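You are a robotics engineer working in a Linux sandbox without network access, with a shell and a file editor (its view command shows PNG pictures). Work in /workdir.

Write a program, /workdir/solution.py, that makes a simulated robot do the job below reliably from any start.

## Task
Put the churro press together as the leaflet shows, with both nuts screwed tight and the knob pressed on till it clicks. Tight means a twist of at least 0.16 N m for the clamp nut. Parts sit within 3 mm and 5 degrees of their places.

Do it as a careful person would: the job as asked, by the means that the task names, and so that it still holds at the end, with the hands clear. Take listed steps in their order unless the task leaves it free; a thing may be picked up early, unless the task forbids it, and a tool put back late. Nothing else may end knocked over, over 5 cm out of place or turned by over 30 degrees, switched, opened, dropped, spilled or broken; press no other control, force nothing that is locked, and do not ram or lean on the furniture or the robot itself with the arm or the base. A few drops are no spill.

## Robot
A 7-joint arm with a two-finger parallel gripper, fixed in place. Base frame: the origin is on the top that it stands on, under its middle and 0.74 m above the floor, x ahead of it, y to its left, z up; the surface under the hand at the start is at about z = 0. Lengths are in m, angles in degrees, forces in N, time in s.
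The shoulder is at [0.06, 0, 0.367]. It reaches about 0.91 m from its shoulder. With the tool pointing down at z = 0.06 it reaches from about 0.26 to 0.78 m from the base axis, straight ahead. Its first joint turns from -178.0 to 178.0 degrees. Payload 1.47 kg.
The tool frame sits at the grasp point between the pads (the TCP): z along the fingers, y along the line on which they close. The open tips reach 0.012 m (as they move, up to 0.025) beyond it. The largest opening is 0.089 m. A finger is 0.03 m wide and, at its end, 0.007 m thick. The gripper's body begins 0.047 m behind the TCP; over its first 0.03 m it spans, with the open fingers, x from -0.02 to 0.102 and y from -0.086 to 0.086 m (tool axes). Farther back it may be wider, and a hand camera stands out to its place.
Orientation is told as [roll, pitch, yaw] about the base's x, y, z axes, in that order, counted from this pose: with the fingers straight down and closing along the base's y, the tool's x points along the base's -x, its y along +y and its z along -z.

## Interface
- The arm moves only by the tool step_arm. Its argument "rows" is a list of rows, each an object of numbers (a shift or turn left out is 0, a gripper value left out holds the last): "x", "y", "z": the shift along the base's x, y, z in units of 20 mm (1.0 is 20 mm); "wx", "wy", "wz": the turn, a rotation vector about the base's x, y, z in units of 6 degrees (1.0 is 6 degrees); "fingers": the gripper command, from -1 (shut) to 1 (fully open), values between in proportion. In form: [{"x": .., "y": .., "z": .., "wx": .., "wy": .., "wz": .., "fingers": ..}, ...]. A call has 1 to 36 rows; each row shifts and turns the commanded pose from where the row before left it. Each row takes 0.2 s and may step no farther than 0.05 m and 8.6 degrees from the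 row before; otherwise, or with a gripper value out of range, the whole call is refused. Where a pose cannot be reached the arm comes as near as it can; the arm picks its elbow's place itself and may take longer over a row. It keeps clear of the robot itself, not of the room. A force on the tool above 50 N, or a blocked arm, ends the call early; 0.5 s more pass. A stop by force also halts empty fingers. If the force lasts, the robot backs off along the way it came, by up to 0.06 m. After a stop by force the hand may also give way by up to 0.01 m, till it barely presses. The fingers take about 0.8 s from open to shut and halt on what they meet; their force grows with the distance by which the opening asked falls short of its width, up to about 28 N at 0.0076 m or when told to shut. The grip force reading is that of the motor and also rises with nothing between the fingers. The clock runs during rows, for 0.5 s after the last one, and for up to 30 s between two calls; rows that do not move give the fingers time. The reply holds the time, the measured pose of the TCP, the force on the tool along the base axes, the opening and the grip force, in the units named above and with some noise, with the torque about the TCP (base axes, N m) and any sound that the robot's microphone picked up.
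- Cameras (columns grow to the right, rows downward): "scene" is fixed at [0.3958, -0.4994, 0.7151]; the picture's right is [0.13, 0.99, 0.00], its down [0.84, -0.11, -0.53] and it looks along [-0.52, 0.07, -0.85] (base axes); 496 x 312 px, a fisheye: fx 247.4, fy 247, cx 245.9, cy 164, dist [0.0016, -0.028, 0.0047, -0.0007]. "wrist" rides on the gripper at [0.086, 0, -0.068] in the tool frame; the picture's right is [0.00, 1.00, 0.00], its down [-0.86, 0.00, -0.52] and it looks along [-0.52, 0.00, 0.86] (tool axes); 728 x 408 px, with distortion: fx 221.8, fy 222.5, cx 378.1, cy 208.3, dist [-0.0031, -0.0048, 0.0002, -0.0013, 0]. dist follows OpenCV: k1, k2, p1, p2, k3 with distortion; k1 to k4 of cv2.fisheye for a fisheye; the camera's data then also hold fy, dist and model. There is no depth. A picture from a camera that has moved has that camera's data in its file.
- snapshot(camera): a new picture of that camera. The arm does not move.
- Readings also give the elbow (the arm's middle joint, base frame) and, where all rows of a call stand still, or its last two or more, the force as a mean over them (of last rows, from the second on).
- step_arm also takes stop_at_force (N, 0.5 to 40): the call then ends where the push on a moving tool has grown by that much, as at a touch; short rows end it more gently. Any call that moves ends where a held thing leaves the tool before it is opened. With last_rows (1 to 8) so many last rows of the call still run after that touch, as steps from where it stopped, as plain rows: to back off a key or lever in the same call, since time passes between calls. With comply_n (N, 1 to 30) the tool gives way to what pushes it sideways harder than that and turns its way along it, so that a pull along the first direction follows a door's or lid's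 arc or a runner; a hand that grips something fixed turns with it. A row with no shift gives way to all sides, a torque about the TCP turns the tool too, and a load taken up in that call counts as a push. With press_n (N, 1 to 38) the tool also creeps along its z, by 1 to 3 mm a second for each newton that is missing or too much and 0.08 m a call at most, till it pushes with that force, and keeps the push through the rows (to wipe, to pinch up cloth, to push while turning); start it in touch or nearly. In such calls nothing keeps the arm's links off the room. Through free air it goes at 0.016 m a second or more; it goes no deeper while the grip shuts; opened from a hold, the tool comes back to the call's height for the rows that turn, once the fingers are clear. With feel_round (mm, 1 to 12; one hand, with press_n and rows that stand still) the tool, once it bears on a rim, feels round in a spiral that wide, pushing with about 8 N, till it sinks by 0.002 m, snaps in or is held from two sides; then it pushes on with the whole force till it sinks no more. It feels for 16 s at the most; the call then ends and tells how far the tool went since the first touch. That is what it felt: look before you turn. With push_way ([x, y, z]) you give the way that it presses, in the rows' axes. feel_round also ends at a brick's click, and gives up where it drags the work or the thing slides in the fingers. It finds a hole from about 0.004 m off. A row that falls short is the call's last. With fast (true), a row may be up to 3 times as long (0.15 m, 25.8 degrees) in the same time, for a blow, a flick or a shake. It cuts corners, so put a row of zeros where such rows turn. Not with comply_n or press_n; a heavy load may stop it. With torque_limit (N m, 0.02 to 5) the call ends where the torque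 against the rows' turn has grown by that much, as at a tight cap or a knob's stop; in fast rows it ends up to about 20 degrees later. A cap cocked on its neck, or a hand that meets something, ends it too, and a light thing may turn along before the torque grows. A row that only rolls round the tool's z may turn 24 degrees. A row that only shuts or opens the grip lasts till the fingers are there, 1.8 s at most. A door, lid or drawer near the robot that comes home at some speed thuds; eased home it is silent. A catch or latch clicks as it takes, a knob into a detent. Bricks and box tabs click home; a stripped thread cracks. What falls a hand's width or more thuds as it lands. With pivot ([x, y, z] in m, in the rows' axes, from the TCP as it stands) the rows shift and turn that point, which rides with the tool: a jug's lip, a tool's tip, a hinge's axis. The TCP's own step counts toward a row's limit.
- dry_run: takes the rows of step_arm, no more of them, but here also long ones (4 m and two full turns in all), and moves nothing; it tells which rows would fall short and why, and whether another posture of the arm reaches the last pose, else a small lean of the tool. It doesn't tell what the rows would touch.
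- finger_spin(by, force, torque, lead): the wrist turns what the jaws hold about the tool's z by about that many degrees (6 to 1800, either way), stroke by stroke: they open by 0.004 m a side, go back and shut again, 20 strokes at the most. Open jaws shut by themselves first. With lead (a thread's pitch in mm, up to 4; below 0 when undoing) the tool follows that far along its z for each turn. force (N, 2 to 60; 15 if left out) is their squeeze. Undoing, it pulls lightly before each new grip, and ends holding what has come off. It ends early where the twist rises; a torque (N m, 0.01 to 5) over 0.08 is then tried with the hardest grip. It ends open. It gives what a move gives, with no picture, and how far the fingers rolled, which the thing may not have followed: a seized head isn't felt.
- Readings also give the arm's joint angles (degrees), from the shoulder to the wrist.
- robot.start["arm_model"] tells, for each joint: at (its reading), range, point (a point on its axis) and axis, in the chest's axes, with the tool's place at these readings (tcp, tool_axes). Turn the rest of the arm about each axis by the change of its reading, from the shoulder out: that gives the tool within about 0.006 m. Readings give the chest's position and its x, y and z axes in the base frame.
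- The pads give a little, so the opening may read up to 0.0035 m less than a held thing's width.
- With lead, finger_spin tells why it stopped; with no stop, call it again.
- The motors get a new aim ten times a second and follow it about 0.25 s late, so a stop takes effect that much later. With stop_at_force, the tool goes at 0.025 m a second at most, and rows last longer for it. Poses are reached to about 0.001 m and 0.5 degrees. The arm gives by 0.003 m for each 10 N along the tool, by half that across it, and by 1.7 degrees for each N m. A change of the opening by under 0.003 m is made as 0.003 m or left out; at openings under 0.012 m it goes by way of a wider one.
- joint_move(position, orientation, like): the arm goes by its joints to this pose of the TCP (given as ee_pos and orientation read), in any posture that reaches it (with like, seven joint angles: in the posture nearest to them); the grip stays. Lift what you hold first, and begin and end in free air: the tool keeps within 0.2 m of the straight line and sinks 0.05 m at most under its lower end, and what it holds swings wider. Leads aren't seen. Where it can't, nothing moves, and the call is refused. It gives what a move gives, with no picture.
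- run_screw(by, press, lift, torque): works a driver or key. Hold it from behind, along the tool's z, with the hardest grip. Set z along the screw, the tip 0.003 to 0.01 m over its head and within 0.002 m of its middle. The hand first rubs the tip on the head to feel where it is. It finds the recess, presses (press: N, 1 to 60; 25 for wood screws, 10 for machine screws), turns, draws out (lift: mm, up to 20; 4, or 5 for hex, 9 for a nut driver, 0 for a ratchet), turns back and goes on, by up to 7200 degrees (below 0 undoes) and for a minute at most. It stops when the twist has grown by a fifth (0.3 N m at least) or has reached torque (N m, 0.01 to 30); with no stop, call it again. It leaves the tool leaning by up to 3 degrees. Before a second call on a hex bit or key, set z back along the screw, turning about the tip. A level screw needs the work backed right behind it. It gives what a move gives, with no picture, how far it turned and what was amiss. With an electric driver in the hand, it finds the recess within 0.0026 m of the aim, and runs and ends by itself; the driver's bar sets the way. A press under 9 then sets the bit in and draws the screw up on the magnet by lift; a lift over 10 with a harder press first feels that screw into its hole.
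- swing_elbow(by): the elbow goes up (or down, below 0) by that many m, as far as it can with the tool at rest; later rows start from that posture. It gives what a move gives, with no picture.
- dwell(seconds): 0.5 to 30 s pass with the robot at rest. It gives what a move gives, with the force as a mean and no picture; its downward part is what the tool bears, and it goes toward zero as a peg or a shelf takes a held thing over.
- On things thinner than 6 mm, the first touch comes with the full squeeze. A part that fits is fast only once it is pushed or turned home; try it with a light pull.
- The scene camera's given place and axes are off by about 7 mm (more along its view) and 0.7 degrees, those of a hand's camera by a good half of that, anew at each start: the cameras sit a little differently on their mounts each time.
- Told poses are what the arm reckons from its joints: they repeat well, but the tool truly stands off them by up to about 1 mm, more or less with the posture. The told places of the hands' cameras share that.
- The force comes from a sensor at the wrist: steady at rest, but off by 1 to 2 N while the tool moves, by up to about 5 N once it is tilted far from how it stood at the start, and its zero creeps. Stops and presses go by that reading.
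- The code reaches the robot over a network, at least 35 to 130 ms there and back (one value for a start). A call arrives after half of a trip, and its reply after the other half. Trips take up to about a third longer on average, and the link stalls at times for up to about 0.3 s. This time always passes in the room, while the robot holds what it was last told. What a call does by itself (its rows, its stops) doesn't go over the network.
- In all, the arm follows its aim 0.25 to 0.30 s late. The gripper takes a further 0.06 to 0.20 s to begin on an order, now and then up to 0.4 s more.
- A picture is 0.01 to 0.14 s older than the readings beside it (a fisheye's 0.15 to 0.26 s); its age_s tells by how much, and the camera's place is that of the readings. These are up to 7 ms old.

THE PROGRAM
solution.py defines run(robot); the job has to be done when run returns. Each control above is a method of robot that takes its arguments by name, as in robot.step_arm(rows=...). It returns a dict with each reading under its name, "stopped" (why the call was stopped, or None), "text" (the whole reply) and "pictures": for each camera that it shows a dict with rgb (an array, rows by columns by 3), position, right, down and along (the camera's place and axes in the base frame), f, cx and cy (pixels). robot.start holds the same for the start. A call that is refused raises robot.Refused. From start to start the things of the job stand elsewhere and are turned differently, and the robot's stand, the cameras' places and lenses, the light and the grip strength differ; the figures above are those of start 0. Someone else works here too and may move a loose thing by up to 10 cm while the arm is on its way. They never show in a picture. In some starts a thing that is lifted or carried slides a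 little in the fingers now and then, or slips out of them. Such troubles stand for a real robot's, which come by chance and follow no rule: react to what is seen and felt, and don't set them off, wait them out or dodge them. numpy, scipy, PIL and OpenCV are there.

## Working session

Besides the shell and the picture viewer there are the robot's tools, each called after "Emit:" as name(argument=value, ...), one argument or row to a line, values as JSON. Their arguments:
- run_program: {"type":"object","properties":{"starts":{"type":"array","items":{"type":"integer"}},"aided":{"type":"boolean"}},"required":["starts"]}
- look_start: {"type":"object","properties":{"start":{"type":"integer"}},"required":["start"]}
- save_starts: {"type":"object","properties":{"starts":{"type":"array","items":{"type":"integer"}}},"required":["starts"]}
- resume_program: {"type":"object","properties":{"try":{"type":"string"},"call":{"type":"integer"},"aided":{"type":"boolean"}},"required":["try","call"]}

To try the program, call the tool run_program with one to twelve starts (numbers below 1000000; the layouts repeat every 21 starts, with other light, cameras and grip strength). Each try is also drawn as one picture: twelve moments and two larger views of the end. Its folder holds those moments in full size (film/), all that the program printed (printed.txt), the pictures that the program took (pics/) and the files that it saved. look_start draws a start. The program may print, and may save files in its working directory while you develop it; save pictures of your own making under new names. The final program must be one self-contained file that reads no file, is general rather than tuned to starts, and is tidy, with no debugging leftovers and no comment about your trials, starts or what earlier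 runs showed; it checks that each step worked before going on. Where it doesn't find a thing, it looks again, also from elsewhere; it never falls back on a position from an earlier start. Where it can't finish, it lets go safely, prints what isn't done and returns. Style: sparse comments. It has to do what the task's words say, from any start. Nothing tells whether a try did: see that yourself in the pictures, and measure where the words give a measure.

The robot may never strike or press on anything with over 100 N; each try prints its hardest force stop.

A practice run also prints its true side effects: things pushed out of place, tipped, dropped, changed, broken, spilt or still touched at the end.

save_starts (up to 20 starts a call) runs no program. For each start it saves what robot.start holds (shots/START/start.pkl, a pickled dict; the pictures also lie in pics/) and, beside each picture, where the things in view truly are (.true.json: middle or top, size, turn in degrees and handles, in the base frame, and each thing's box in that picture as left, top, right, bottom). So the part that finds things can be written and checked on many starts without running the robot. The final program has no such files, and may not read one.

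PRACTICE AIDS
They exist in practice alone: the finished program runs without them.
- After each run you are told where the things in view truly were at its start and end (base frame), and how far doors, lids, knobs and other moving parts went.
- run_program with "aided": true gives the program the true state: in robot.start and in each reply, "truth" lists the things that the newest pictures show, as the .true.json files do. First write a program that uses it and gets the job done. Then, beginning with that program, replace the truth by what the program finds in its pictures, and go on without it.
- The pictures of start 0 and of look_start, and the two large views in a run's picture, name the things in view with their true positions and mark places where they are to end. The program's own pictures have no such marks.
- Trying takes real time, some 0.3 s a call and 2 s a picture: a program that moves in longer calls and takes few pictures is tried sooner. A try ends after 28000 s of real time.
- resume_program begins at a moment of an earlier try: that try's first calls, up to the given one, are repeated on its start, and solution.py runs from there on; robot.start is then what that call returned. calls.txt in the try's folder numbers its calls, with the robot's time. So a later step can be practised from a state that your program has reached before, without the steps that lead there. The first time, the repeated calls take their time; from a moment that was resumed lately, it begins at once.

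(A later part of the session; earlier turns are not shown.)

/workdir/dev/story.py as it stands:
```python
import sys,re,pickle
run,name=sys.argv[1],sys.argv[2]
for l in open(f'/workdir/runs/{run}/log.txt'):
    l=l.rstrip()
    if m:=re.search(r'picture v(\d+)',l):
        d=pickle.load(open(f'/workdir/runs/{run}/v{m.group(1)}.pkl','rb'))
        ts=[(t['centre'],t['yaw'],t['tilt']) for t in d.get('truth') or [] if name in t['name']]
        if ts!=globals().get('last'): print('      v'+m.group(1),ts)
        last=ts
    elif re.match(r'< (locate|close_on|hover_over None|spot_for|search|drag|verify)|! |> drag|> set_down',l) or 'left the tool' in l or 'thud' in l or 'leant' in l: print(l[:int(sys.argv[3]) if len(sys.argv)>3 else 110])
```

Emit:
run_program(
  starts=[263,264,265,266,267,268,269,270,271,272,273,274],
  aided=true,
)

```text
start 263: the program ran to its end; ended at 1728 s after 880 calls; force stops 0; side effects: none; picture: runs/051_start263/film.png
truly, at the start (base frame, m): press stand middle [0.289, 0.213, 0.122], turned -81.0 degrees; drip pan middle [0.432, 0.234, 0.009], turned -2.0 degrees; bridge plate middle [0.098, 0.463, 0.006], turned -113.0 degrees; nozzle holder middle [0.306, 0.69, 0.022], turned 26.0 degrees; star nozzle middle [0.323, 0.436, 0.019], turned 97.0 degrees; seal ring middle [0.33, 0.519, 0.004], turned -126.0 degrees; dough barrel middle [0.504, 0.039, 0.055], turned 69.0 degrees; dough plunger middle [0.462, 0.145, 0.076], turned -100.0 degrees; guide bar middle [0.253, -0.129, 0.007], turned 97.0 degrees; stop collar middle [0.458, -0.034, 0.006], turned 13.0 degrees; clamp nut middle [0.446, 0.341, 0.008], turned 76.0 degrees; clamp nut middle [0.378, -0.215, 0.008], turned 120.0 degrees; palm knob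 middle [0.384, 0.048, 0.017], turned 169.0 degrees
truly, at the end (base frame, m): press stand middle [0.289, 0.213, 0.122], turned -81.0 degrees; drip pan middle [0.288, 0.213, 0.024], turned -81.0 degrees; bridge plate middle [0.288, 0.213, 0.081], turned -81.0 degrees; nozzle holder middle [0.288, 0.213, 0.095], turned 11.0 degrees; dough barrel middle [0.288, 0.214, 0.163], turned 108.0 degrees; dough plunger middle [0.289, 0.215, 0.184], turned -100.0 degrees; guide bar middle [0.288, 0.214, 0.225], turned -81.0 degrees; stop collar middle [0.288, 0.214, 0.238], turned 61.0 degrees; clamp nut middle [0.301, 0.136, 0.24], turned 21.0 degrees; clamp nut middle [0.276, 0.29, 0.24], turned 4.0 degrees; palm knob middle [0.289, 0.215, 0.265], turned -157.0 degrees
drill plate [0.15 0.43 0.1 ]
Setback with the plate: the part slipped out of the fingers.
drill plunger [0.46 0.15 0.23]
Setback with the plunger: the part slipped out of the fingers.
Setback with the plunger: the plunger could not be taken.
drill bar [ 0.33 -0.18  0.1 ]
Setback with the bar: the part slipped out of the fingers.
drill second nut [0.4  0.14 0.22]
Setback with the second nut: the part slipped out of the fingers.
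The churro press is put together.

start 264: the program ran to its end; ended at 1563 s after 749 calls; force stops 0; side effects: none; picture: runs/051_start264/film.png
truly, at the start (base frame, m): press stand middle [0.445, 0.091, 0.122], turned -141.0 degrees; drip pan middle [0.662, 0.397, 0.009], turned -11.0 degrees; bridge plate middle [0.498, 0.406, 0.006], turned -135.0 degrees; nozzle holder middle [0.779, 0.306, 0.022], turned -153.0 degrees; star nozzle middle [0.553, 0.243, 0.019], turned 87.0 degrees; seal ring middle [0.738, 0.229, 0.004], turned -55.0 degrees; dough barrel middle [0.386, -0.108, 0.055], turned 1.0 degrees; dough plunger middle [0.237, 0.163, 0.076], turned -179.0 degrees; guide bar middle [0.155, -0.144, 0.007], turned 36.0 degrees; stop collar middle [0.2, -0.233, 0.006], turned 150.0 degrees; clamp nut middle [0.57, 0.051, 0.008], turned -150.0 degrees; clamp nut middle [0.312, -0.058, 0.008], turned 57.0 degrees; palm knob middle [0.491, -0.088, 0.017], turned -41.0 degrees; nozzle rest middle [0.668, 0.166, 0.016], turned 45.0 degrees; churro press leaflet middle [0.823, 0.058, 0.133], turned -137.0 degrees
truly, at the end (base frame, m): press stand middle [0.445, 0.091, 0.122], turned -141.0 degrees; drip pan middle [0.446, 0.091, 0.024], turned 39.0 degrees; bridge plate middle [0.445, 0.091, 0.081], turned -141.0 degrees; nozzle holder middle [0.445, 0.091, 0.095], turned -170.0 degrees; dough barrel middle [0.446, 0.092, 0.163], turned 30.0 degrees; guide bar middle [0.445, 0.092, 0.225], turned 39.0 degrees; stop collar middle [0.445, 0.092, 0.238], turned -134.0 degrees; clamp nut middle [0.384, 0.042, 0.24], turned -85.0 degrees; clamp nut middle [0.506, 0.139, 0.24], turned 159.0 degrees; palm knob middle [0.445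, 0.092, 0.265], turned -15.0 degrees
drill plate [0.48 0.42 0.07]
Setback with the plate: the part slipped out of the fingers.
drill ring [0.59 0.2  0.1 ]
Setback with the ring: the part slipped out of the fingers.
drill plunger [0.24 0.16 0.2 ]
Setback with the plunger: the part slipped out of the fingers.
drill first nut [ 0.57 -0.11  0.1 ]
Setback with the first nut: the part slipped out of the fingers.
The churro press is put together.

start 265: the program ran to its end; ended at 1778 s after 918 calls; force stops 0; side effects: none; picture: runs/051_start265/film.png
truly, at the start (base frame, m): press stand middle [0.47, -0.129, 0.122], turned -33.0 degrees; drip pan middle [0.318, 0.011, 0.009], turned -41.0 degrees; bridge plate middle [0.2, -0.128, 0.006], turned 141.0 degrees; nozzle holder middle [0.295, 0.142, 0.022], turned 126.0 degrees; star nozzle middle [0.586, -0.024, 0.019], turned -123.0 degrees; seal ring middle [0.177, 0.147, 0.004], turned 92.0 degrees; dough barrel middle [0.714, -0.035, 0.055], turned -73.0 degrees; dough plunger middle [0.72, -0.239, 0.076], turned 70.0 degrees; guide bar middle [0.688, -0.371, 0.007], turned 151.0 degrees; stop collar middle [0.516, -0.339, 0.006], turned -9.0 degrees; clamp nut middle [0.46, 0.063, 0.008], turned 91.0 degrees; clamp nut middle [0.63, -0.108, 0.008], turned 135.0 degrees; palm knob middle [0.802, -0.337, 0.017], turned 20.0 degrees
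truly, at the end (base frame, m): press stand middle [0.47, -0.129, 0.122], turned -33.0 degrees; drip pan middle [0.471, -0.13, 0.024], turned -33.0 degrees; bridge plate middle [0.471, -0.129, 0.081], turned 147.0 degrees; nozzle holder middle [0.47, -0.129, 0.095], turned 111.0 degrees; dough barrel middle [0.47, -0.129, 0.163], turned -86.0 degrees; guide bar middle [0.471, -0.129, 0.225], turned 147.0 degrees; stop collar middle [0.471, -0.128, 0.238], turned 16.0 degrees; clamp nut middle [0.535, -0.172, 0.24], turned 141.0 degrees; clamp nut middle [0.404, -0.087, 0.24], turned -140.0 degrees; palm knob middle [0.471, -0.128, 0.265], turned 67.0 degrees
drill pan [0.36 0.03 0.11]
Setback with the pan: the part slipped out of the fingers.
drill holder [ 0.46 -0.02  0.12]
Setback with the holder: the part slipped out of the fingers.
drill nozzle [ 0.55 -0.06  0.15]
Setback with the nozzle: the part slipped out of the fingers.
drill second nut [ 0.69 -0.11  0.1 ]
Setback with the second nut: the part slipped out of the fingers.
The churro press is put together.

start 266: the program ran to its end; ended at 1576 s after 803 calls; force stops 0; side effects: none; picture: runs/051_start266/film.png
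truly, at the start (base frame, m): press stand middle [0.268, -0.135, 0.122], turned -97.0 degrees; drip pan middle [0.335, 0.065, 0.009], turned 96.0 degrees; bridge plate middle [0.199, 0.141, 0.006], turned -90.0 degrees; nozzle holder middle [0.295, 0.172, 0.022], turned -78.0 degrees; star nozzle middle [0.199, 0.288, 0.019], turned -138.0 degrees; seal ring middle [0.333, 0.271, 0.004], turned -47.0 degrees; dough barrel middle [0.189, -0.402, 0.055], turned 49.0 degrees; dough plunger middle [0.278, -0.434, 0.076], turned -180.0 degrees; guide bar middle [0.067, -0.336, 0.007], turned -71.0 degrees; stop collar middle [0.439, -0.144, 0.006], turned -85.0 degrees; clamp nut middle [0.315, 0.368, 0.008], turned -167.0 degrees; clamp nut middle [0.369, -0.297, 0.008], turned -32.0 degrees; palm knob middle [0.436, -0.369, 0.017], turned -125.0 degrees; nozzle rest middle [0.405, 0.09, 0.016], turned 90.0 degrees
truly, at the end (base frame, m): press stand middle [0.267, -0.135, 0.122], turned -97.0 degrees; drip pan middle [0.267, -0.135, 0.024], turned -97.0 degrees; bridge plate middle [0.267, -0.134, 0.081], turned -97.0 degrees; nozzle holder middle [0.267, -0.134, 0.095], turned -155.0 degrees; dough barrel middle [0.267, -0.133, 0.163], turned 88.0 degrees; guide bar middle [0.267, -0.135, 0.225], turned -97.0 degrees; stop collar middle [0.268, -0.134, 0.238], turned -25.0 degrees; clamp nut middle [0.277, -0.057, 0.24], turned -162.0 degrees; clamp nut middle [0.257, -0.212, 0.24], turned 42.0 degrees; palm knob middle [0.268, -0.134, 0.265], turned 128.0 degrees
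drill pan [0.31 0.06 0.08]
Setback with the pan: the part slipped out of the fingers.
drill ring [ 0.35 -0.15  0.16]
Setback with the ring: the part slipped out of the fingers.
drill collar [ 0.41 -0.15  0.1 ]
Setback with the collar: the part slipped out of the fingers.
drill knob [ 0.44 -0.37  0.11]
Setback with the knob: the part slipped out of the fingers.
The churro press is put together.

start 267: the program ran to its end; ended at 1803 s after 990 calls; force stops 0; side effects: none; picture: runs/051_start267/film.png
truly, at the start (base frame, m): press stand middle [0.222, -0.116, 0.122], turned -105.0 degrees; drip pan middle [0.269, 0.072, 0.009], turned -90.0 degrees; bridge plate middle [0.166, 0.156, 0.006], turned -98.0 degrees; nozzle holder middle [0.388, 0.171, 0.022], turned 1.0 degrees; star nozzle middle [0.439, -0.191, 0.019], turned -157.0 degrees; seal ring middle [0.344, 0.334, 0.004], turned -100.0 degrees; dough barrel middle [0.431, -0.322, 0.055], turned -157.0 degrees; dough plunger middle [0.235, -0.571, 0.076], turned 127.0 degrees; guide bar middle [0.162, -0.357, 0.007], turned -105.0 degrees; stop collar middle [0.355, -0.45, 0.006], turned -6.0 degrees; clamp nut middle [0.273, 0.295, 0.008], turned -117.0 degrees; clamp nut middle [0.096, -0.227, 0.008], turned -171.0 degrees; palm knob middle [0.298, -0.322, 0.017], turned 136.0 degrees
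truly, at the end (base frame, m): press stand middle [0.222, -0.116, 0.122], turned -105.0 degrees; drip pan middle [0.276, 0.082, 0.009], turned -75.0 degrees; bridge plate middle [0.166, 0.156, 0.006], turned -98.0 degrees; nozzle holder middle [0.388, 0.171, 0.022], turned 1.0 degrees; star nozzle middle [0.439, -0.191, 0.019], turned -157.0 degrees; seal ring middle [0.344, 0.334, 0.004], turned -100.0 degrees; dough barrel middle [0.431, -0.322, 0.055], turned -157.0 degrees; dough plunger middle [0.235, -0.571, 0.076], turned 127.0 degrees; guide bar middle [0.162, -0.357, 0.007], turned -105.0 degrees; stop collar middle [0.355, -0.45, 0.006], turned -6.0 degrees; clamp nut middle [0.273, 0.295, 0.008], turned -117.0 degrees; clamp nut middle [0.096, -0.227, 0.008], turned -171.0 degrees; palm knob middle [0.298, -0.322, 0.017], turned 136.0 degrees; churro press leaflet middle [0.542, 0.09, 0.133], turned -90.0 degrees; nozzle rest middle [0.355, 0.09, 0.016], turned 90.0 degrees
drill pan [0.37 0.09 0.11]
Setback with the pan: the part slipped out of the fingers.
Setback with the pan: the pan could not be taken.
Setback with the pan: the pan could not be taken.
Setback with the pan: the pan could not be taken.
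Setback with the pan: the pan could not be taken.
Setback with the pan: the pan could not be taken.
Setback with the pan: the pan could not be taken.
Stopped: the pan could not be taken. Not fitted: pan, plate, holder, nozzle, ring, barrel, plunger, bar, first nut, second nut, collar, knob.

start 268: the program ran to its end; ended at 1490 s after 740 calls; force stops 0; side effects: none; picture: runs/051_start268/film.png
truly, at the start (base frame, m): press stand middle [0.321, -0.305, 0.122], turned -156.0 degrees; drip pan middle [0.318, -0.129, 0.009], turned 144.0 degrees; bridge plate middle [0.188, -0.041, 0.006], turned -111.0 degrees; nozzle holder middle [0.31, 0.077, 0.022], turned -169.0 degrees; star nozzle middle [0.323, -0.022, 0.019], turned -20.0 degrees; seal ring middle [0.399, 0.093, 0.004], turned -40.0 degrees; dough barrel middle [0.513, -0.357, 0.055], turned -176.0 degrees; dough plunger middle [0.501, -0.568, 0.076], turned 59.0 degrees; guide bar middle [0.042, -0.342, 0.007], turned 33.0 degrees; stop collar middle [0.445, -0.457, 0.006], turned 112.0 degrees; clamp nut middle [0.245, 0.209, 0.008], turned -94.0 degrees; clamp nut middle [0.347, -0.483, 0.008], turned 61.0 degrees; palm knob middle [0.279, -0.474, 0.017], turned 105.0 degrees; nozzle rest middle [0.405, -0.06, 0.016], turned 90.0 degrees
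truly, at the end (base frame, m): press stand middle [0.321, -0.305, 0.122], turned -156.0 degrees; drip pan middle [0.321, -0.305, 0.024], turned -157.0 degrees; bridge plate middle [0.321, -0.305, 0.081], turned 24.0 degrees; nozzle holder middle [0.32, -0.305, 0.095], turned 138.0 degrees; dough barrel middle [0.32, -0.304, 0.163], turned -178.0 degrees; dough plunger middle [0.321, -0.305, 0.184], turned 61.0 degrees; guide bar middle [0.32, -0.304, 0.225], turned -156.0 degrees; stop collar middle [0.321, -0.305, 0.238], turned 17.0 degrees; clamp nut middle [0.393, -0.274, 0.24], turned 105.0 degrees; clamp nut middle [0.25, -0.336, 0.24], turned 121.0 degrees; palm knob middle [0.321, -0.305, 0.265], turned 118.0 degrees
drill pan [ 0.28 -0.14  0.11]
Setback with the pan: the part slipped out of the fingers.
drill ring [ 0.41 -0.15  0.22]
Setback with the ring: the part slipped out of the fingers.
drill second nut [ 0.45 -0.08  0.16]
Setback with the second nut: the part slipped out of the fingers.
drill collar [ 0.37 -0.37  0.22]
Setback with the collar: the part slipped out of the fingers.
The churro press is put together.

start 269: the program ran to its end; ended at 1443 s after 685 calls; force stops 0; side effects: none; picture: runs/051_start269/film.png
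truly, at the start (base frame, m): press stand middle [0.504, -0.14, 0.122], turned 134.0 degrees; drip pan middle [0.343, -0.034, 0.009], turned -20.0 degrees; bridge plate middle [0.31, -0.154, 0.006], turned -48.0 degrees; nozzle holder middle [0.354, 0.119, 0.022], turned -119.0 degrees; star nozzle middle [0.662, -0.043, 0.019], turned -125.0 degrees; seal ring middle [0.419, 0.173, 0.004], turned 140.0 degrees; dough barrel middle [0.634, -0.287, 0.055], turned 150.0 degrees; dough plunger middle [0.806, -0.033, 0.076], turned -1.0 degrees; guide bar middle [0.56, -0.492, 0.007], turned 112.0 degrees; stop collar middle [0.703, -0.325, 0.006], turned 92.0 degrees; clamp nut middle [0.257, 0.087, 0.008], turned 109.0 degrees; clamp nut middle [0.567, -0.339, 0.008], turned 107.0 degrees; palm knob middle [0.585, -0.009, 0.017], turned 116.0 degrees
truly, at the end (base frame, m): press stand middle [0.504, -0.14, 0.122], turned 134.0 degrees; drip pan middle [0.504, -0.14, 0.024], turned -45.0 degrees; bridge plate middle [0.504, -0.138, 0.081], turned -46.0 degrees; nozzle holder middle [0.504, -0.138, 0.095], turned -160.0 degrees; dough barrel middle [0.504, -0.139, 0.163], turned 159.0 degrees; guide bar middle [0.505, -0.14, 0.225], turned 134.0 degrees; clamp nut middle [0.45, -0.084, 0.24], turned 148.0 degrees; clamp nut middle [0.558, -0.196, 0.24], turned -178.0 degrees; palm knob middle [0.505, -0.14, 0.265], turned 100.0 degrees
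drill pan [ 0.35 -0.01  0.15]
Setback with the pan: the part slipped out of the fingers.
drill ring [0.5  0.01 0.22]
Setback with the ring: the part slipped out of the fingers.
drill bar [ 0.57 -0.34  0.1 ]
Setback with the bar: the part slipped out of the fingers.
drill collar [ 0.62 -0.3   0.13]
Setback with the collar: the part slipped out of the fingers.
The churro press is put together.

start 270: the program ran to its end; ended at 677 s after 430 calls; force stops 0; side effects: none; picture: runs/051_start270/film.png
truly, at the start (base frame, m): press stand middle [0.539, -0.092, 0.122], turned 49.0 degrees; drip pan middle [0.298, 0.221, 0.009], turned 131.0 degrees; bridge plate middle [0.21, 0.042, 0.006], turned -32.0 degrees; nozzle holder middle [0.26, 0.336, 0.022], turned -102.0 degrees; star nozzle middle [0.38, -0.037, 0.019], turned -143.0 degrees; seal ring middle [0.371, 0.084, 0.004], turned -174.0 degrees; dough barrel middle [0.69, -0.186, 0.055], turned -31.0 degrees; dough plunger middle [0.832, -0.073, 0.076], turned 17.0 degrees; guide bar middle [0.57, -0.312, 0.007], turned 32.0 degrees; stop collar middle [0.745, -0.048, 0.006], turned 168.0 degrees; clamp nut middle [0.079, 0.261, 0.008], turned 172.0 degrees; clamp nut middle [0.426, -0.285, 0.008], turned 140.0 degrees; palm knob middle [0.629, -0.4, 0.017], turned 147.0 degrees
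truly, at the end (base frame, m): press stand middle [0.539, -0.092, 0.122], turned 50.0 degrees; drip pan middle [0.54, -0.091, 0.024], turned 49.0 degrees; bridge plate middle [0.539, -0.092, 0.081], turned -131.0 degrees; nozzle holder middle [0.54, -0.092, 0.095], turned 178.0 degrees; star nozzle middle [0.541, -0.092, 0.082], turned -138.0 degrees; seal ring middle [0.54, -0.092, 0.104], turned 164.0 degrees; dough barrel middle [0.69, -0.186, 0.055], turned -28.0 degrees; dough plunger middle [0.832, -0.073, 0.076], turned 17.0 degrees; guide bar middle [0.57, -0.312, 0.007], turned 32.0 degrees; stop collar middle [0.745, -0.048, 0.006], turned 168.0 degrees; clamp nut middle [0.079, 0.261, 0.008], turned 172.0 degrees; clamp nut middle [0.426, -0.285, 0.008], turned 140.0 degrees; palm knob middle [0.629, -0.4, 0.017], turned 147.0 degrees
drill barrel [ 0.69 -0.19  0.15]
Setback with the barrel: the part slipped out of the fingers.
Setback with the barrel: there is no room to take the barrel.
Setback with the barrel: there is no room to take the barrel.
Setback with the barrel: there is no room to take the barrel.
Setback with the barrel: there is no room to take the barrel.
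Setback with the barrel: there is no room to take the barrel.
Setback with the barrel: there is no room to take the barrel.
Stopped: there is no room to take the barrel. Not fitted: barrel, plunger, bar, first nut, second nut, collar, knob.

start 271: the program ran to its end; ended at 871 s after 777 calls; force stops 0; side effects: none; picture: runs/051_start271/film.png
truly, at the start (base frame, m): press stand middle [0.341, -0.35, 0.122], turned -151.0 degrees; drip pan middle [0.334, -0.13, 0.009], turned -77.0 degrees; bridge plate middle [0.181, -0.105, 0.006], turned -97.0 degrees; nozzle holder middle [0.39, 0.127, 0.022], turned 176.0 degrees; star nozzle middle [0.431, -0.176, 0.023], turned -56.0 degrees; seal ring middle [0.437, -0.082, 0.004], turned -146.0 degrees; dough barrel middle [0.31, -0.508, 0.055], turned 101.0 degrees; dough plunger middle [0.148, -0.485, 0.076], turned 53.0 degrees; guide bar middle [0.133, -0.654, 0.007], turned 10.0 degrees; stop collar middle [0.373, -0.753, 0.006], turned 163.0 degrees; clamp nut middle [0.357, -0.007, 0.008], turned 3.0 degrees; clamp nut middle [0.46, -0.712, 0.008], turned 163.0 degrees; palm knob middle [0.232, -0.55, 0.017], turned -152.0 degrees; churro press leaflet middle [0.593, -0.089, 0.133], turned -91.0 degrees; nozzle rest middle [0.431, -0.176, 0.016], turned 124.0 degrees
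truly, at the end (base frame, m): press stand middle [0.341, -0.35, 0.122], turned -151.0 degrees; drip pan middle [0.342, -0.348, 0.024], turned 28.0 degrees; bridge plate middle [0.342, -0.349, 0.081], turned -151.0 degrees; nozzle holder middle [0.343, -0.349, 0.095], turned 130.0 degrees; dough barrel middle [0.342, -0.349, 0.163], turned 134.0 degrees; dough plunger middle [0.164, -0.363, 0.014], turned -58.0 degrees; guide bar middle [0.133, -0.654, 0.007], turned 10.0 degrees; stop collar middle [0.373, -0.753, 0.006], turned 163.0 degrees; clamp nut middle [0.357, -0.007, 0.008], turned 3.0 degrees; clamp nut middle [0.46, -0.712, 0.008], turned 163.0 degrees; palm knob middle [0.232, -0.55, 0.017], turned -152.0 degrees
drill plate [ 0.17 -0.35  0.13]
Setback with the plate: the part slipped out of the fingers.
Setback with the plate: the part slipped out of the fingers.
Setback with the plate: the part slipped out of the fingers.
drill barrel [ 0.31 -0.51  0.18]
Setback with the barrel: the part slipped out of the fingers.
drill plunger [ 0.15 -0.48  0.23]
Setback with the plunger: the part slipped out of the fingers.
Setback with the plunger: the arm did not get where it should.
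Setback with the plunger: there is no room to put the plunger down.
Setback with the plunger: there is no room to put the plunger down.
Setback with the plunger: there is no room to put the plunger down.
Setback with the plunger: there is no room to put the plunger down.
Setback with the plunger: there is no room to put the plunger down.
Stopped: there is no room to put the plunger down. Not fitted: plunger, bar, first nut, second nut, collar, knob.

start 272: the program ran to its end; ended at 1575 s after 789 calls; force stops 0; side effects: none; picture: runs/051_start272/film.png
truly, at the start (base frame, m): press stand middle [0.289, -0.179, 0.122], turned -86.0 degrees; drip pan middle [0.305, 0.025, 0.009], turned -66.0 degrees; bridge plate middle [0.173, 0.049, 0.006], turned -105.0 degrees; nozzle holder middle [0.171, 0.262, 0.022], turned 21.0 degrees; star nozzle middle [0.322, 0.17, 0.019], turned 127.0 degrees; seal ring middle [0.397, 0.261, 0.004], turned -83.0 degrees; dough barrel middle [0.447, -0.061, 0.055], turned 172.0 degrees; dough plunger middle [0.41, -0.206, 0.076], turned -163.0 degrees; guide bar middle [0.187, -0.518, 0.007], turned -81.0 degrees; stop collar middle [0.264, -0.385, 0.006], turned 46.0 degrees; clamp nut middle [0.409, 0.184, 0.008], turned 167.0 degrees; clamp nut middle [0.127, -0.258, 0.008], turned -3.0 degrees; palm knob middle [0.04, -0.293, 0.017], turned 15.0 degrees; churro press leaflet middle [0.597, 0.083, 0.133], turned -90.0 degrees; nozzle rest middle [0.405, 0.04, 0.016], turned 90.0 degrees
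truly, at the end (base frame, m): press stand middle [0.289, -0.179, 0.122], turned -86.0 degrees; drip pan middle [0.289, -0.18, 0.024], turned 94.0 degrees; bridge plate middle [0.289, -0.18, 0.081], turned -86.0 degrees; nozzle holder middle [0.288, -0.179, 0.095], turned -85.0 degrees; dough barrel middle [0.288, -0.179, 0.163], turned 171.0 degrees; guide bar middle [0.289, -0.18, 0.225], turned -86.0 degrees; stop collar middle [0.289, -0.179, 0.238], turned 68.0 degrees; clamp nut middle [0.284, -0.101, 0.24], turned 175.0 degrees; clamp nut middle [0.294, -0.257, 0.24], turned 100.0 degrees; palm knob middle [0.289, -0.179, 0.265], turned -131.0 degrees
drill pan [0.38 0.   0.17]
Setback with the pan: the part slipped out of the fingers.
drill ring [ 0.41 -0.07  0.19]
Setback with the ring: the part slipped out of the fingers.
drill plunger [ 0.38 -0.2   0.23]
Setback with the plunger: the part slipped out of the fingers.
drill knob [ 0.15 -0.31  0.11]
Setback with the knob: the part slipped out of the fingers.
The churro press is put together.

start 273: the program ran to its end; ended at 556 s after 377 calls; force stops 0; side effects: none; picture: runs/051_start273/film.png
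truly, at the start (base frame, m): press stand middle [0.278, -0.367, 0.122], turned 69.0 degrees; drip pan middle [0.289, -0.157, 0.009], turned -82.0 degrees; bridge plate middle [0.19, -0.118, 0.006], turned -80.0 degrees; nozzle holder middle [0.315, -0.005, 0.022], turned 0.0 degrees; star nozzle middle [0.395, -0.057, 0.019], turned -44.0 degrees; seal ring middle [0.333, 0.091, 0.004], turned -134.0 degrees; dough barrel middle [0.0, -0.453, 0.055], turned -7.0 degrees; dough plunger middle [0.607, -0.525, 0.076], turned 150.0 degrees; guide bar middle [0.287, -0.542, 0.007], turned 0.0 degrees; stop collar middle [0.213, -0.631, 0.006], turned -161.0 degrees; clamp nut middle [0.173, 0.064, 0.008], turned -139.0 degrees; clamp nut middle [0.183, -0.694, 0.008], turned -103.0 degrees; palm knob middle [0.436, -0.705, 0.017], turned 167.0 degrees
truly, at the end (base frame, m): press stand middle [0.278, -0.367, 0.122], turned 69.0 degrees; drip pan middle [0.278, -0.367, 0.024], turned -111.0 degrees; bridge plate middle [0.278, -0.368, 0.081], turned -111.0 degrees; nozzle holder middle [0.372, -0.19, 0.027], turned -32.0 degrees; star nozzle middle [0.395, -0.057, 0.019], turned -44.0 degrees; seal ring middle [0.333, 0.091, 0.004], turned -134.0 degrees; dough barrel middle [0.0, -0.453, 0.055], turned -7.0 degrees; dough plunger middle [0.607, -0.525, 0.076], turned 150.0 degrees; guide bar middle [0.287, -0.542, 0.007], turned 0.0 degrees; stop collar middle [0.213, -0.631, 0.006], turned -161.0 degrees; clamp nut middle [0.173, 0.064, 0.008], turned -139.0 degrees; clamp nut middle [0.183, -0.694, 0.008], turned -103.0 degrees; palm knob middle [0.436, -0.705, 0.017], turned 167.0 degrees
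drill holder [ 0.39 -0.17  0.12]
Setback with the holder: the part slipped out of the fingers.
Setback with the holder: there is no room to take the holder.
Setback with the holder: there is no room to take the holder.
Setback with the holder: there is no room to take the holder.
Setback with the holder: there is no room to take the holder.
Setback with the holder: there is no room to take the holder.
Setback with the holder: there is no room to take the holder.
Stopped: there is no room to take the holder. Not fitted: holder, nozzle, ring, barrel, plunger, bar, first nut, second nut, collar, knob.

start 274: the program ran to its end; ended at 1782 s after 867 calls; force stops 0; side effects: none; picture: runs/051_start274/film.png
truly, at the start (base frame, m): press stand middle [0.408, 0.029, 0.122], turned -133.0 degrees; drip pan middle [0.614, 0.191, 0.009], turned -36.0 degrees; bridge plate middle [0.513, 0.293, 0.006], turned -120.0 degrees; nozzle holder middle [0.835, 0.238, 0.022], turned 62.0 degrees; star nozzle middle [0.585, 0.011, 0.019], turned 16.0 degrees; seal ring middle [0.712, 0.222, 0.004], turned 109.0 degrees; dough barrel middle [0.5, -0.144, 0.055], turned -133.0 degrees; dough plunger middle [0.465, -0.248, 0.076], turned 97.0 degrees; guide bar middle [0.181, -0.282, 0.007], turned 111.0 degrees; stop collar middle [0.481, -0.047, 0.006], turned -51.0 degrees; clamp nut middle [0.762, 0.366, 0.008], turned -61.0 degrees; clamp nut middle [0.227, -0.016, 0.008], turned 56.0 degrees; palm knob middle [0.317, -0.184, 0.017], turned -81.0 degrees
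truly, at the end (base frame, m): press stand middle [0.408, 0.029, 0.122], turned -133.0 degrees; drip pan middle [0.407, 0.028, 0.024], turned -133.0 degrees; bridge plate middle [0.408, 0.03, 0.081], turned -133.0 degrees; nozzle holder middle [0.408, 0.029, 0.095], turned 116.0 degrees; dough barrel middle [0.409, 0.03, 0.163], turned 35.0 degrees; dough plunger middle [0.409, 0.03, 0.184], turned 143.0 degrees; guide bar middle [0.408, 0.03, 0.225], turned -133.0 degrees; stop collar middle [0.409, 0.03, 0.238], turned -9.0 degrees; clamp nut middle [0.355, -0.028, 0.24], turned -104.0 degrees; clamp nut middle [0.461, 0.087, 0.24], turned -25.0 degrees; palm knob middle [0.409, 0.03, 0.265], turned -177.0 degrees
drill holder [0.56 0.17 0.12]
Setback with the holder: the part slipped out of the fingers.
drill barrel [ 0.5  -0.14  0.18]
Setback with the barrel: the part slipped out of the fingers.
drill plunger [ 0.47 -0.25  0.23]
Setback with the plunger: the part slipped out of the fingers.
drill knob [ 0.38 -0.1   0.26]
Setback with the knob: the part slipped out of the fingers.
The churro press is put together.
```

```bash
cd /workdir; python3 dev/story.py 051_start267 pan | head -30; echo; python3 dev/story.py 051_start270 barrel | tail -32
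```

```text
      v000 [([0.269, 0.072, 0.009], -90.0, 0)]
< locate <269.2 71.7 0.0 h89.7 t0.0>
< close_on True <-0.3 -26.5 32.5 h-179.9 t180.0>
! put_in Failed the part slipped out of the fingers
      v014 [([0.276, 0.082, 0.009], -75.0, 180)]
< search True
< locate <275.2 85.2 18.0 h104.0 t180.0>
< hover_over None
< locate <277.0 84.9 0.0 h104.4 t0.0>
< hover_over None
< locate <275.2 82.3 18.0 h105.2 t180.0>
< hover_over None
< locate <277.0 84.6 0.0 h104.4 t0.0>
< hover_over None
< locate <274.9 82.1 18.0 h104.9 t180.0>
< hover_over None
< locate <276.9 84.7 0.0 h104.5 t0.0>
< hover_over None
< locate <274.8 82.3 18.0 h104.9 t180.0>
< hover_over None
< locate <276.8 85.0 0.0 h104.4 t0.0>
< hover_over None
< locate <275.4 82.2 18.0 h105.4 t180.0>
< hover_over None
< locate <276.9 85.1 0.0 h104.5 t0.0>
< hover_over None
< locate None
< hover_over None
< locate <275.1 85.7 18.0 h104.0 t180.0>
< hover_over None

      v054 [([0.69, -0.186, 0.055], -28.0, 0)]
< search True
> drag barrel
! drag Failed there is no room to take the barrel
! hover_over Failed there is no room to take the barrel
! take Failed there is no room to take the barrel
< search True
> drag barrel
! drag Failed there is no room to take the barrel
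! hover_over Failed there is no room to take the barrel
! take Failed there is no room to take the barrel
< search True
> drag barrel
! drag Failed there is no room to take the barrel
! hover_over Failed there is no room to take the barrel
! take Failed there is no room to take the barrel
< search True
> drag barrel
! drag Failed there is no room to take the barrel
! hover_over Failed there is no room to take the barrel
! take Failed there is no room to take the barrel
< search True
> drag barrel
! drag Failed there is no room to take the barrel
! hover_over Failed there is no room to take the barrel
! take Failed there is no room to take the barrel
< search True
> drag barrel
! drag Failed there is no room to take the barrel
! hover_over Failed there is no room to take the barrel
! take Failed there is no room to take the barrel
! fit_part Failed there is no room to take the barrel
```

```bash
cd /workdir; python3 dev/story.py 051_start273 holder | tail -32; echo; python3 dev/story.py 051_start271 plunger | tail -30; cat dev/vm.py
```

```text
< hover_over None
< search True
> drag holder
! drag Failed there is no room to take the holder
! hover_over Failed there is no room to take the holder
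! take Failed there is no room to take the holder
< search True
> drag holder
! drag Failed there is no room to take the holder
! hover_over Failed there is no room to take the holder
! take Failed there is no room to take the holder
< search True
> drag holder
! drag Failed there is no room to take the holder
! hover_over Failed there is no room to take the holder
! take Failed there is no room to take the holder
< search True
> drag holder
! drag Failed there is no room to take the holder
! hover_over Failed there is no room to take the holder
! take Failed there is no room to take the holder
< search True
> drag holder
! drag Failed there is no room to take the holder
! hover_over Failed there is no room to take the holder
! take Failed there is no room to take the holder
< search True
> drag holder
! drag Failed there is no room to take the holder
! hover_over Failed there is no room to take the holder
! take Failed there is no room to take the holder
! fit_part Failed there is no room to take the holder

> set_down
! spot_for_held Failed there is no room to put the plunger down
! set_down Failed there is no room to put the plunger down
! put_away Failed there is no room to put the plunger down
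! mend Failed there is no room to put the plunger down
> set_down
! spot_for_held Failed there is no room to put the plunger down
! set_down Failed there is no room to put the plunger down
! put_away Failed there is no room to put the plunger down
! mend Failed there is no room to put the plunger down
> set_down
! spot_for_held Failed there is no room to put the plunger down
! set_down Failed there is no room to put the plunger down
! put_away Failed there is no room to put the plunger down
! mend Failed there is no room to put the plunger down
> set_down
! spot_for_held Failed there is no room to put the plunger down
! set_down Failed there is no room to put the plunger down
! put_away Failed there is no room to put the plunger down
! mend Failed there is no room to put the plunger down
> set_down
! spot_for_held Failed there is no room to put the plunger down
! set_down Failed there is no room to put the plunger down
! put_away Failed there is no room to put the plunger down
! mend Failed there is no room to put the plunger down
! fit_part Failed there is no room to put the plunger down
> set_down
! spot_for_held Failed there is no room to put the plunger down
! set_down Failed there is no room to put the plunger down
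! put_away Failed there is no room to put the plunger down
import sys,pickle,cv2,numpy as np,glob
# vm.py out cols scale crop(0/1) run:idx,idx ...
out,cols,sc,crop=sys.argv[1],int(sys.argv[2]),float(sys.argv[3]),int(sys.argv[4]); T=[]
for a in sys.argv[5:]:
    run,idx=a.split(':')
    for i in idx.split(','):
        im=pickle.load(open(f'/workdir/runs/{run}/v{int(i):03d}.pkl','rb'))['rgb'][...,::-1]
        if crop: im=im[60:408,190:550]
        im=cv2.resize(im,None,fx=sc,fy=sc,interpolation=cv2.INTER_CUBIC if sc>1 else cv2.INTER_AREA)
        cv2.putText(im,run+':'+i,(3,12),0,.45,(0,255,255)); T.append(im)
while len(T)%cols: T.append(T[0]*0)
cv2.imwrite(out,np.vstack([np.hstack(T[i:i+cols]) for i in range(0,len(T),cols)]))
```

```bash
cd /workdir; python3 dev/story.py 051_start267 pan | sed -n 30,200p | grep -v "hover_over None" | awk '{print $2,$NF}' | uniq -c | head -20; grep -n "picture\|locate" runs/051_start267/log.txt | sed -n 15,40p | cut -c1-100; echo; python3 dev/story.py 051_start273 holder | head -22; echo;  python3 dev/story.py 051_start270 barrel | head -12
```

```text
      1 take taken
      1 locate t0.0>
      1 locate t180.0>
      1 locate t0.0>
      1 locate None
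      1 locate t180.0>
      1 locate t0.0>
      1 locate t180.0>
      1 locate t0.0>
      1 locate t180.0>
      1 locate t0.0>
      1 locate t180.0>
      1 locate t0.0>
      1 take taken
      2 locate None
      1 locate t180.0>
      1 locate t0.0>
      1 locate t180.0>
      1 locate t0.0>
      1 locate None
68:< locate <269.2 71.7 0.0 h89.7 t0.0>
74:   #61 picture v013
107:   #78 picture v014
110:   #81 picture v015
114:   #85 picture v016
117:   #88 picture v017
121:   #92 picture v018
125:   #96 picture v019
128:   #99 picture v020
137:   #106 picture v021
140:   #109 picture v022
141:> locate (v21 v22) pan
144:< locate <275.2 85.2 18.0 h104.0 t180.0>
155:   #118 picture v023
158:   #121 picture v024
159:> locate (v23 v24) pan
162:< locate <277.0 84.9 0.0 h104.4 t0.0>
169:   #126 picture v025
172:   #129 picture v026
173:> locate (v25 v26) pan
176:< locate <275.2 82.3 18.0 h105.2 t180.0>
187:   #138 picture v027
190:   #141 picture v028
191:> locate (v27 v28) pan
194:< locate <277.0 84.6 0.0 h104.4 t0.0>
201:   #146 picture v029

      v000 [([0.315, -0.005, 0.022], 0.0, 0)]
< locate <289.3 -156.1 0.0 h97.9 t0.0>
< close_on True <-0.1 -26.0 31.1 h-0.0 t179.7>
< verify True
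< locate <190.9 -118.3 0.0 h99.6 t0.0>
< close_on True <-69.9 0.7 23.5 h-0.3 t179.8>
> set_down
< spot_for_held (<112.1 -345.6 23.3 h92.3 t179.8> ((<202.5 -187.3 69.3 h99.6 t180.0> <202.5 -187.3 99.3 h99.6 
< locate <109.4 -277.5 0.0 h92.3 t0.0>
< close_on True <-0.8 -22.7 25.9 h0.0 t179.8>
< verify True
< locate <315.6 -5.1 0.0 h-0.0 t0.0>
      v029 [([0.315, -0.007, 0.022], 0.0, 0)]
< close_on True <-0.1 0.4 45.2 h-179.3 t179.8>
! put_in Failed the part slipped out of the fingers
      v030 [([0.372, -0.19, 0.027], -32.0, 28)]
< search True
< locate None
< hover_over None
< locate None
< hover_over None
< locate None

      v000 [([0.69, -0.186, 0.055], -31.0, 0)]
< locate <298.5 220.6 0.0 h131.3 t0.0>
< close_on True <0.7 26.4 31.1 h-179.9 t179.6>
< verify True
< locate <209.8 41.5 0.0 h147.6 t0.0>
< close_on True <10.6 22.9 29.9 h0.0 t159.8>
> set_down
< spot_for_held (<354.6 -257.9 31.7 h29.9 t159.8> ((<242.2 60.9 77.3 h147.6 t159.7> <242.2 60.9 104.9 h147.6 t
< locate <343.7 -237.9 0.0 h29.6 t0.0>
< close_on True <-1.0 22.8 25.6 h-179.8 t179.7>
< verify True
< locate <260.7 335.1 0.0 h-0.0 t0.0>
```

```bash
cd /workdir; grep -n "picture" runs/051_start273/log.txt | sed -n 31,46p | cut -c1-60 | tr '\n' ' '; python3 dev/vm.py /tmp/a.png 3 1.3 1 051_start267:22,24,26 051_start273:37,38,39; python3 dev/vm.py /tmp/b.png 2 1 0 051_start270:54,55,56,57,58,59
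```

```text
262:   #154 picture v030 265:   #157 picture v031 269:   #161 picture v032 272:   #164 picture v033 276:   #168 picture v034 279:   #171 picture v035 283:   #175 picture v036 295:   #185 picture v037 298:   #188 picture v038 305:   #191 picture v039 309:   #193 picture v040 312:   #196 picture v041 319:   #199 picture v042 324:   #202 picture v043 327:   #205 picture v044 334:   #208 picture v045 
```

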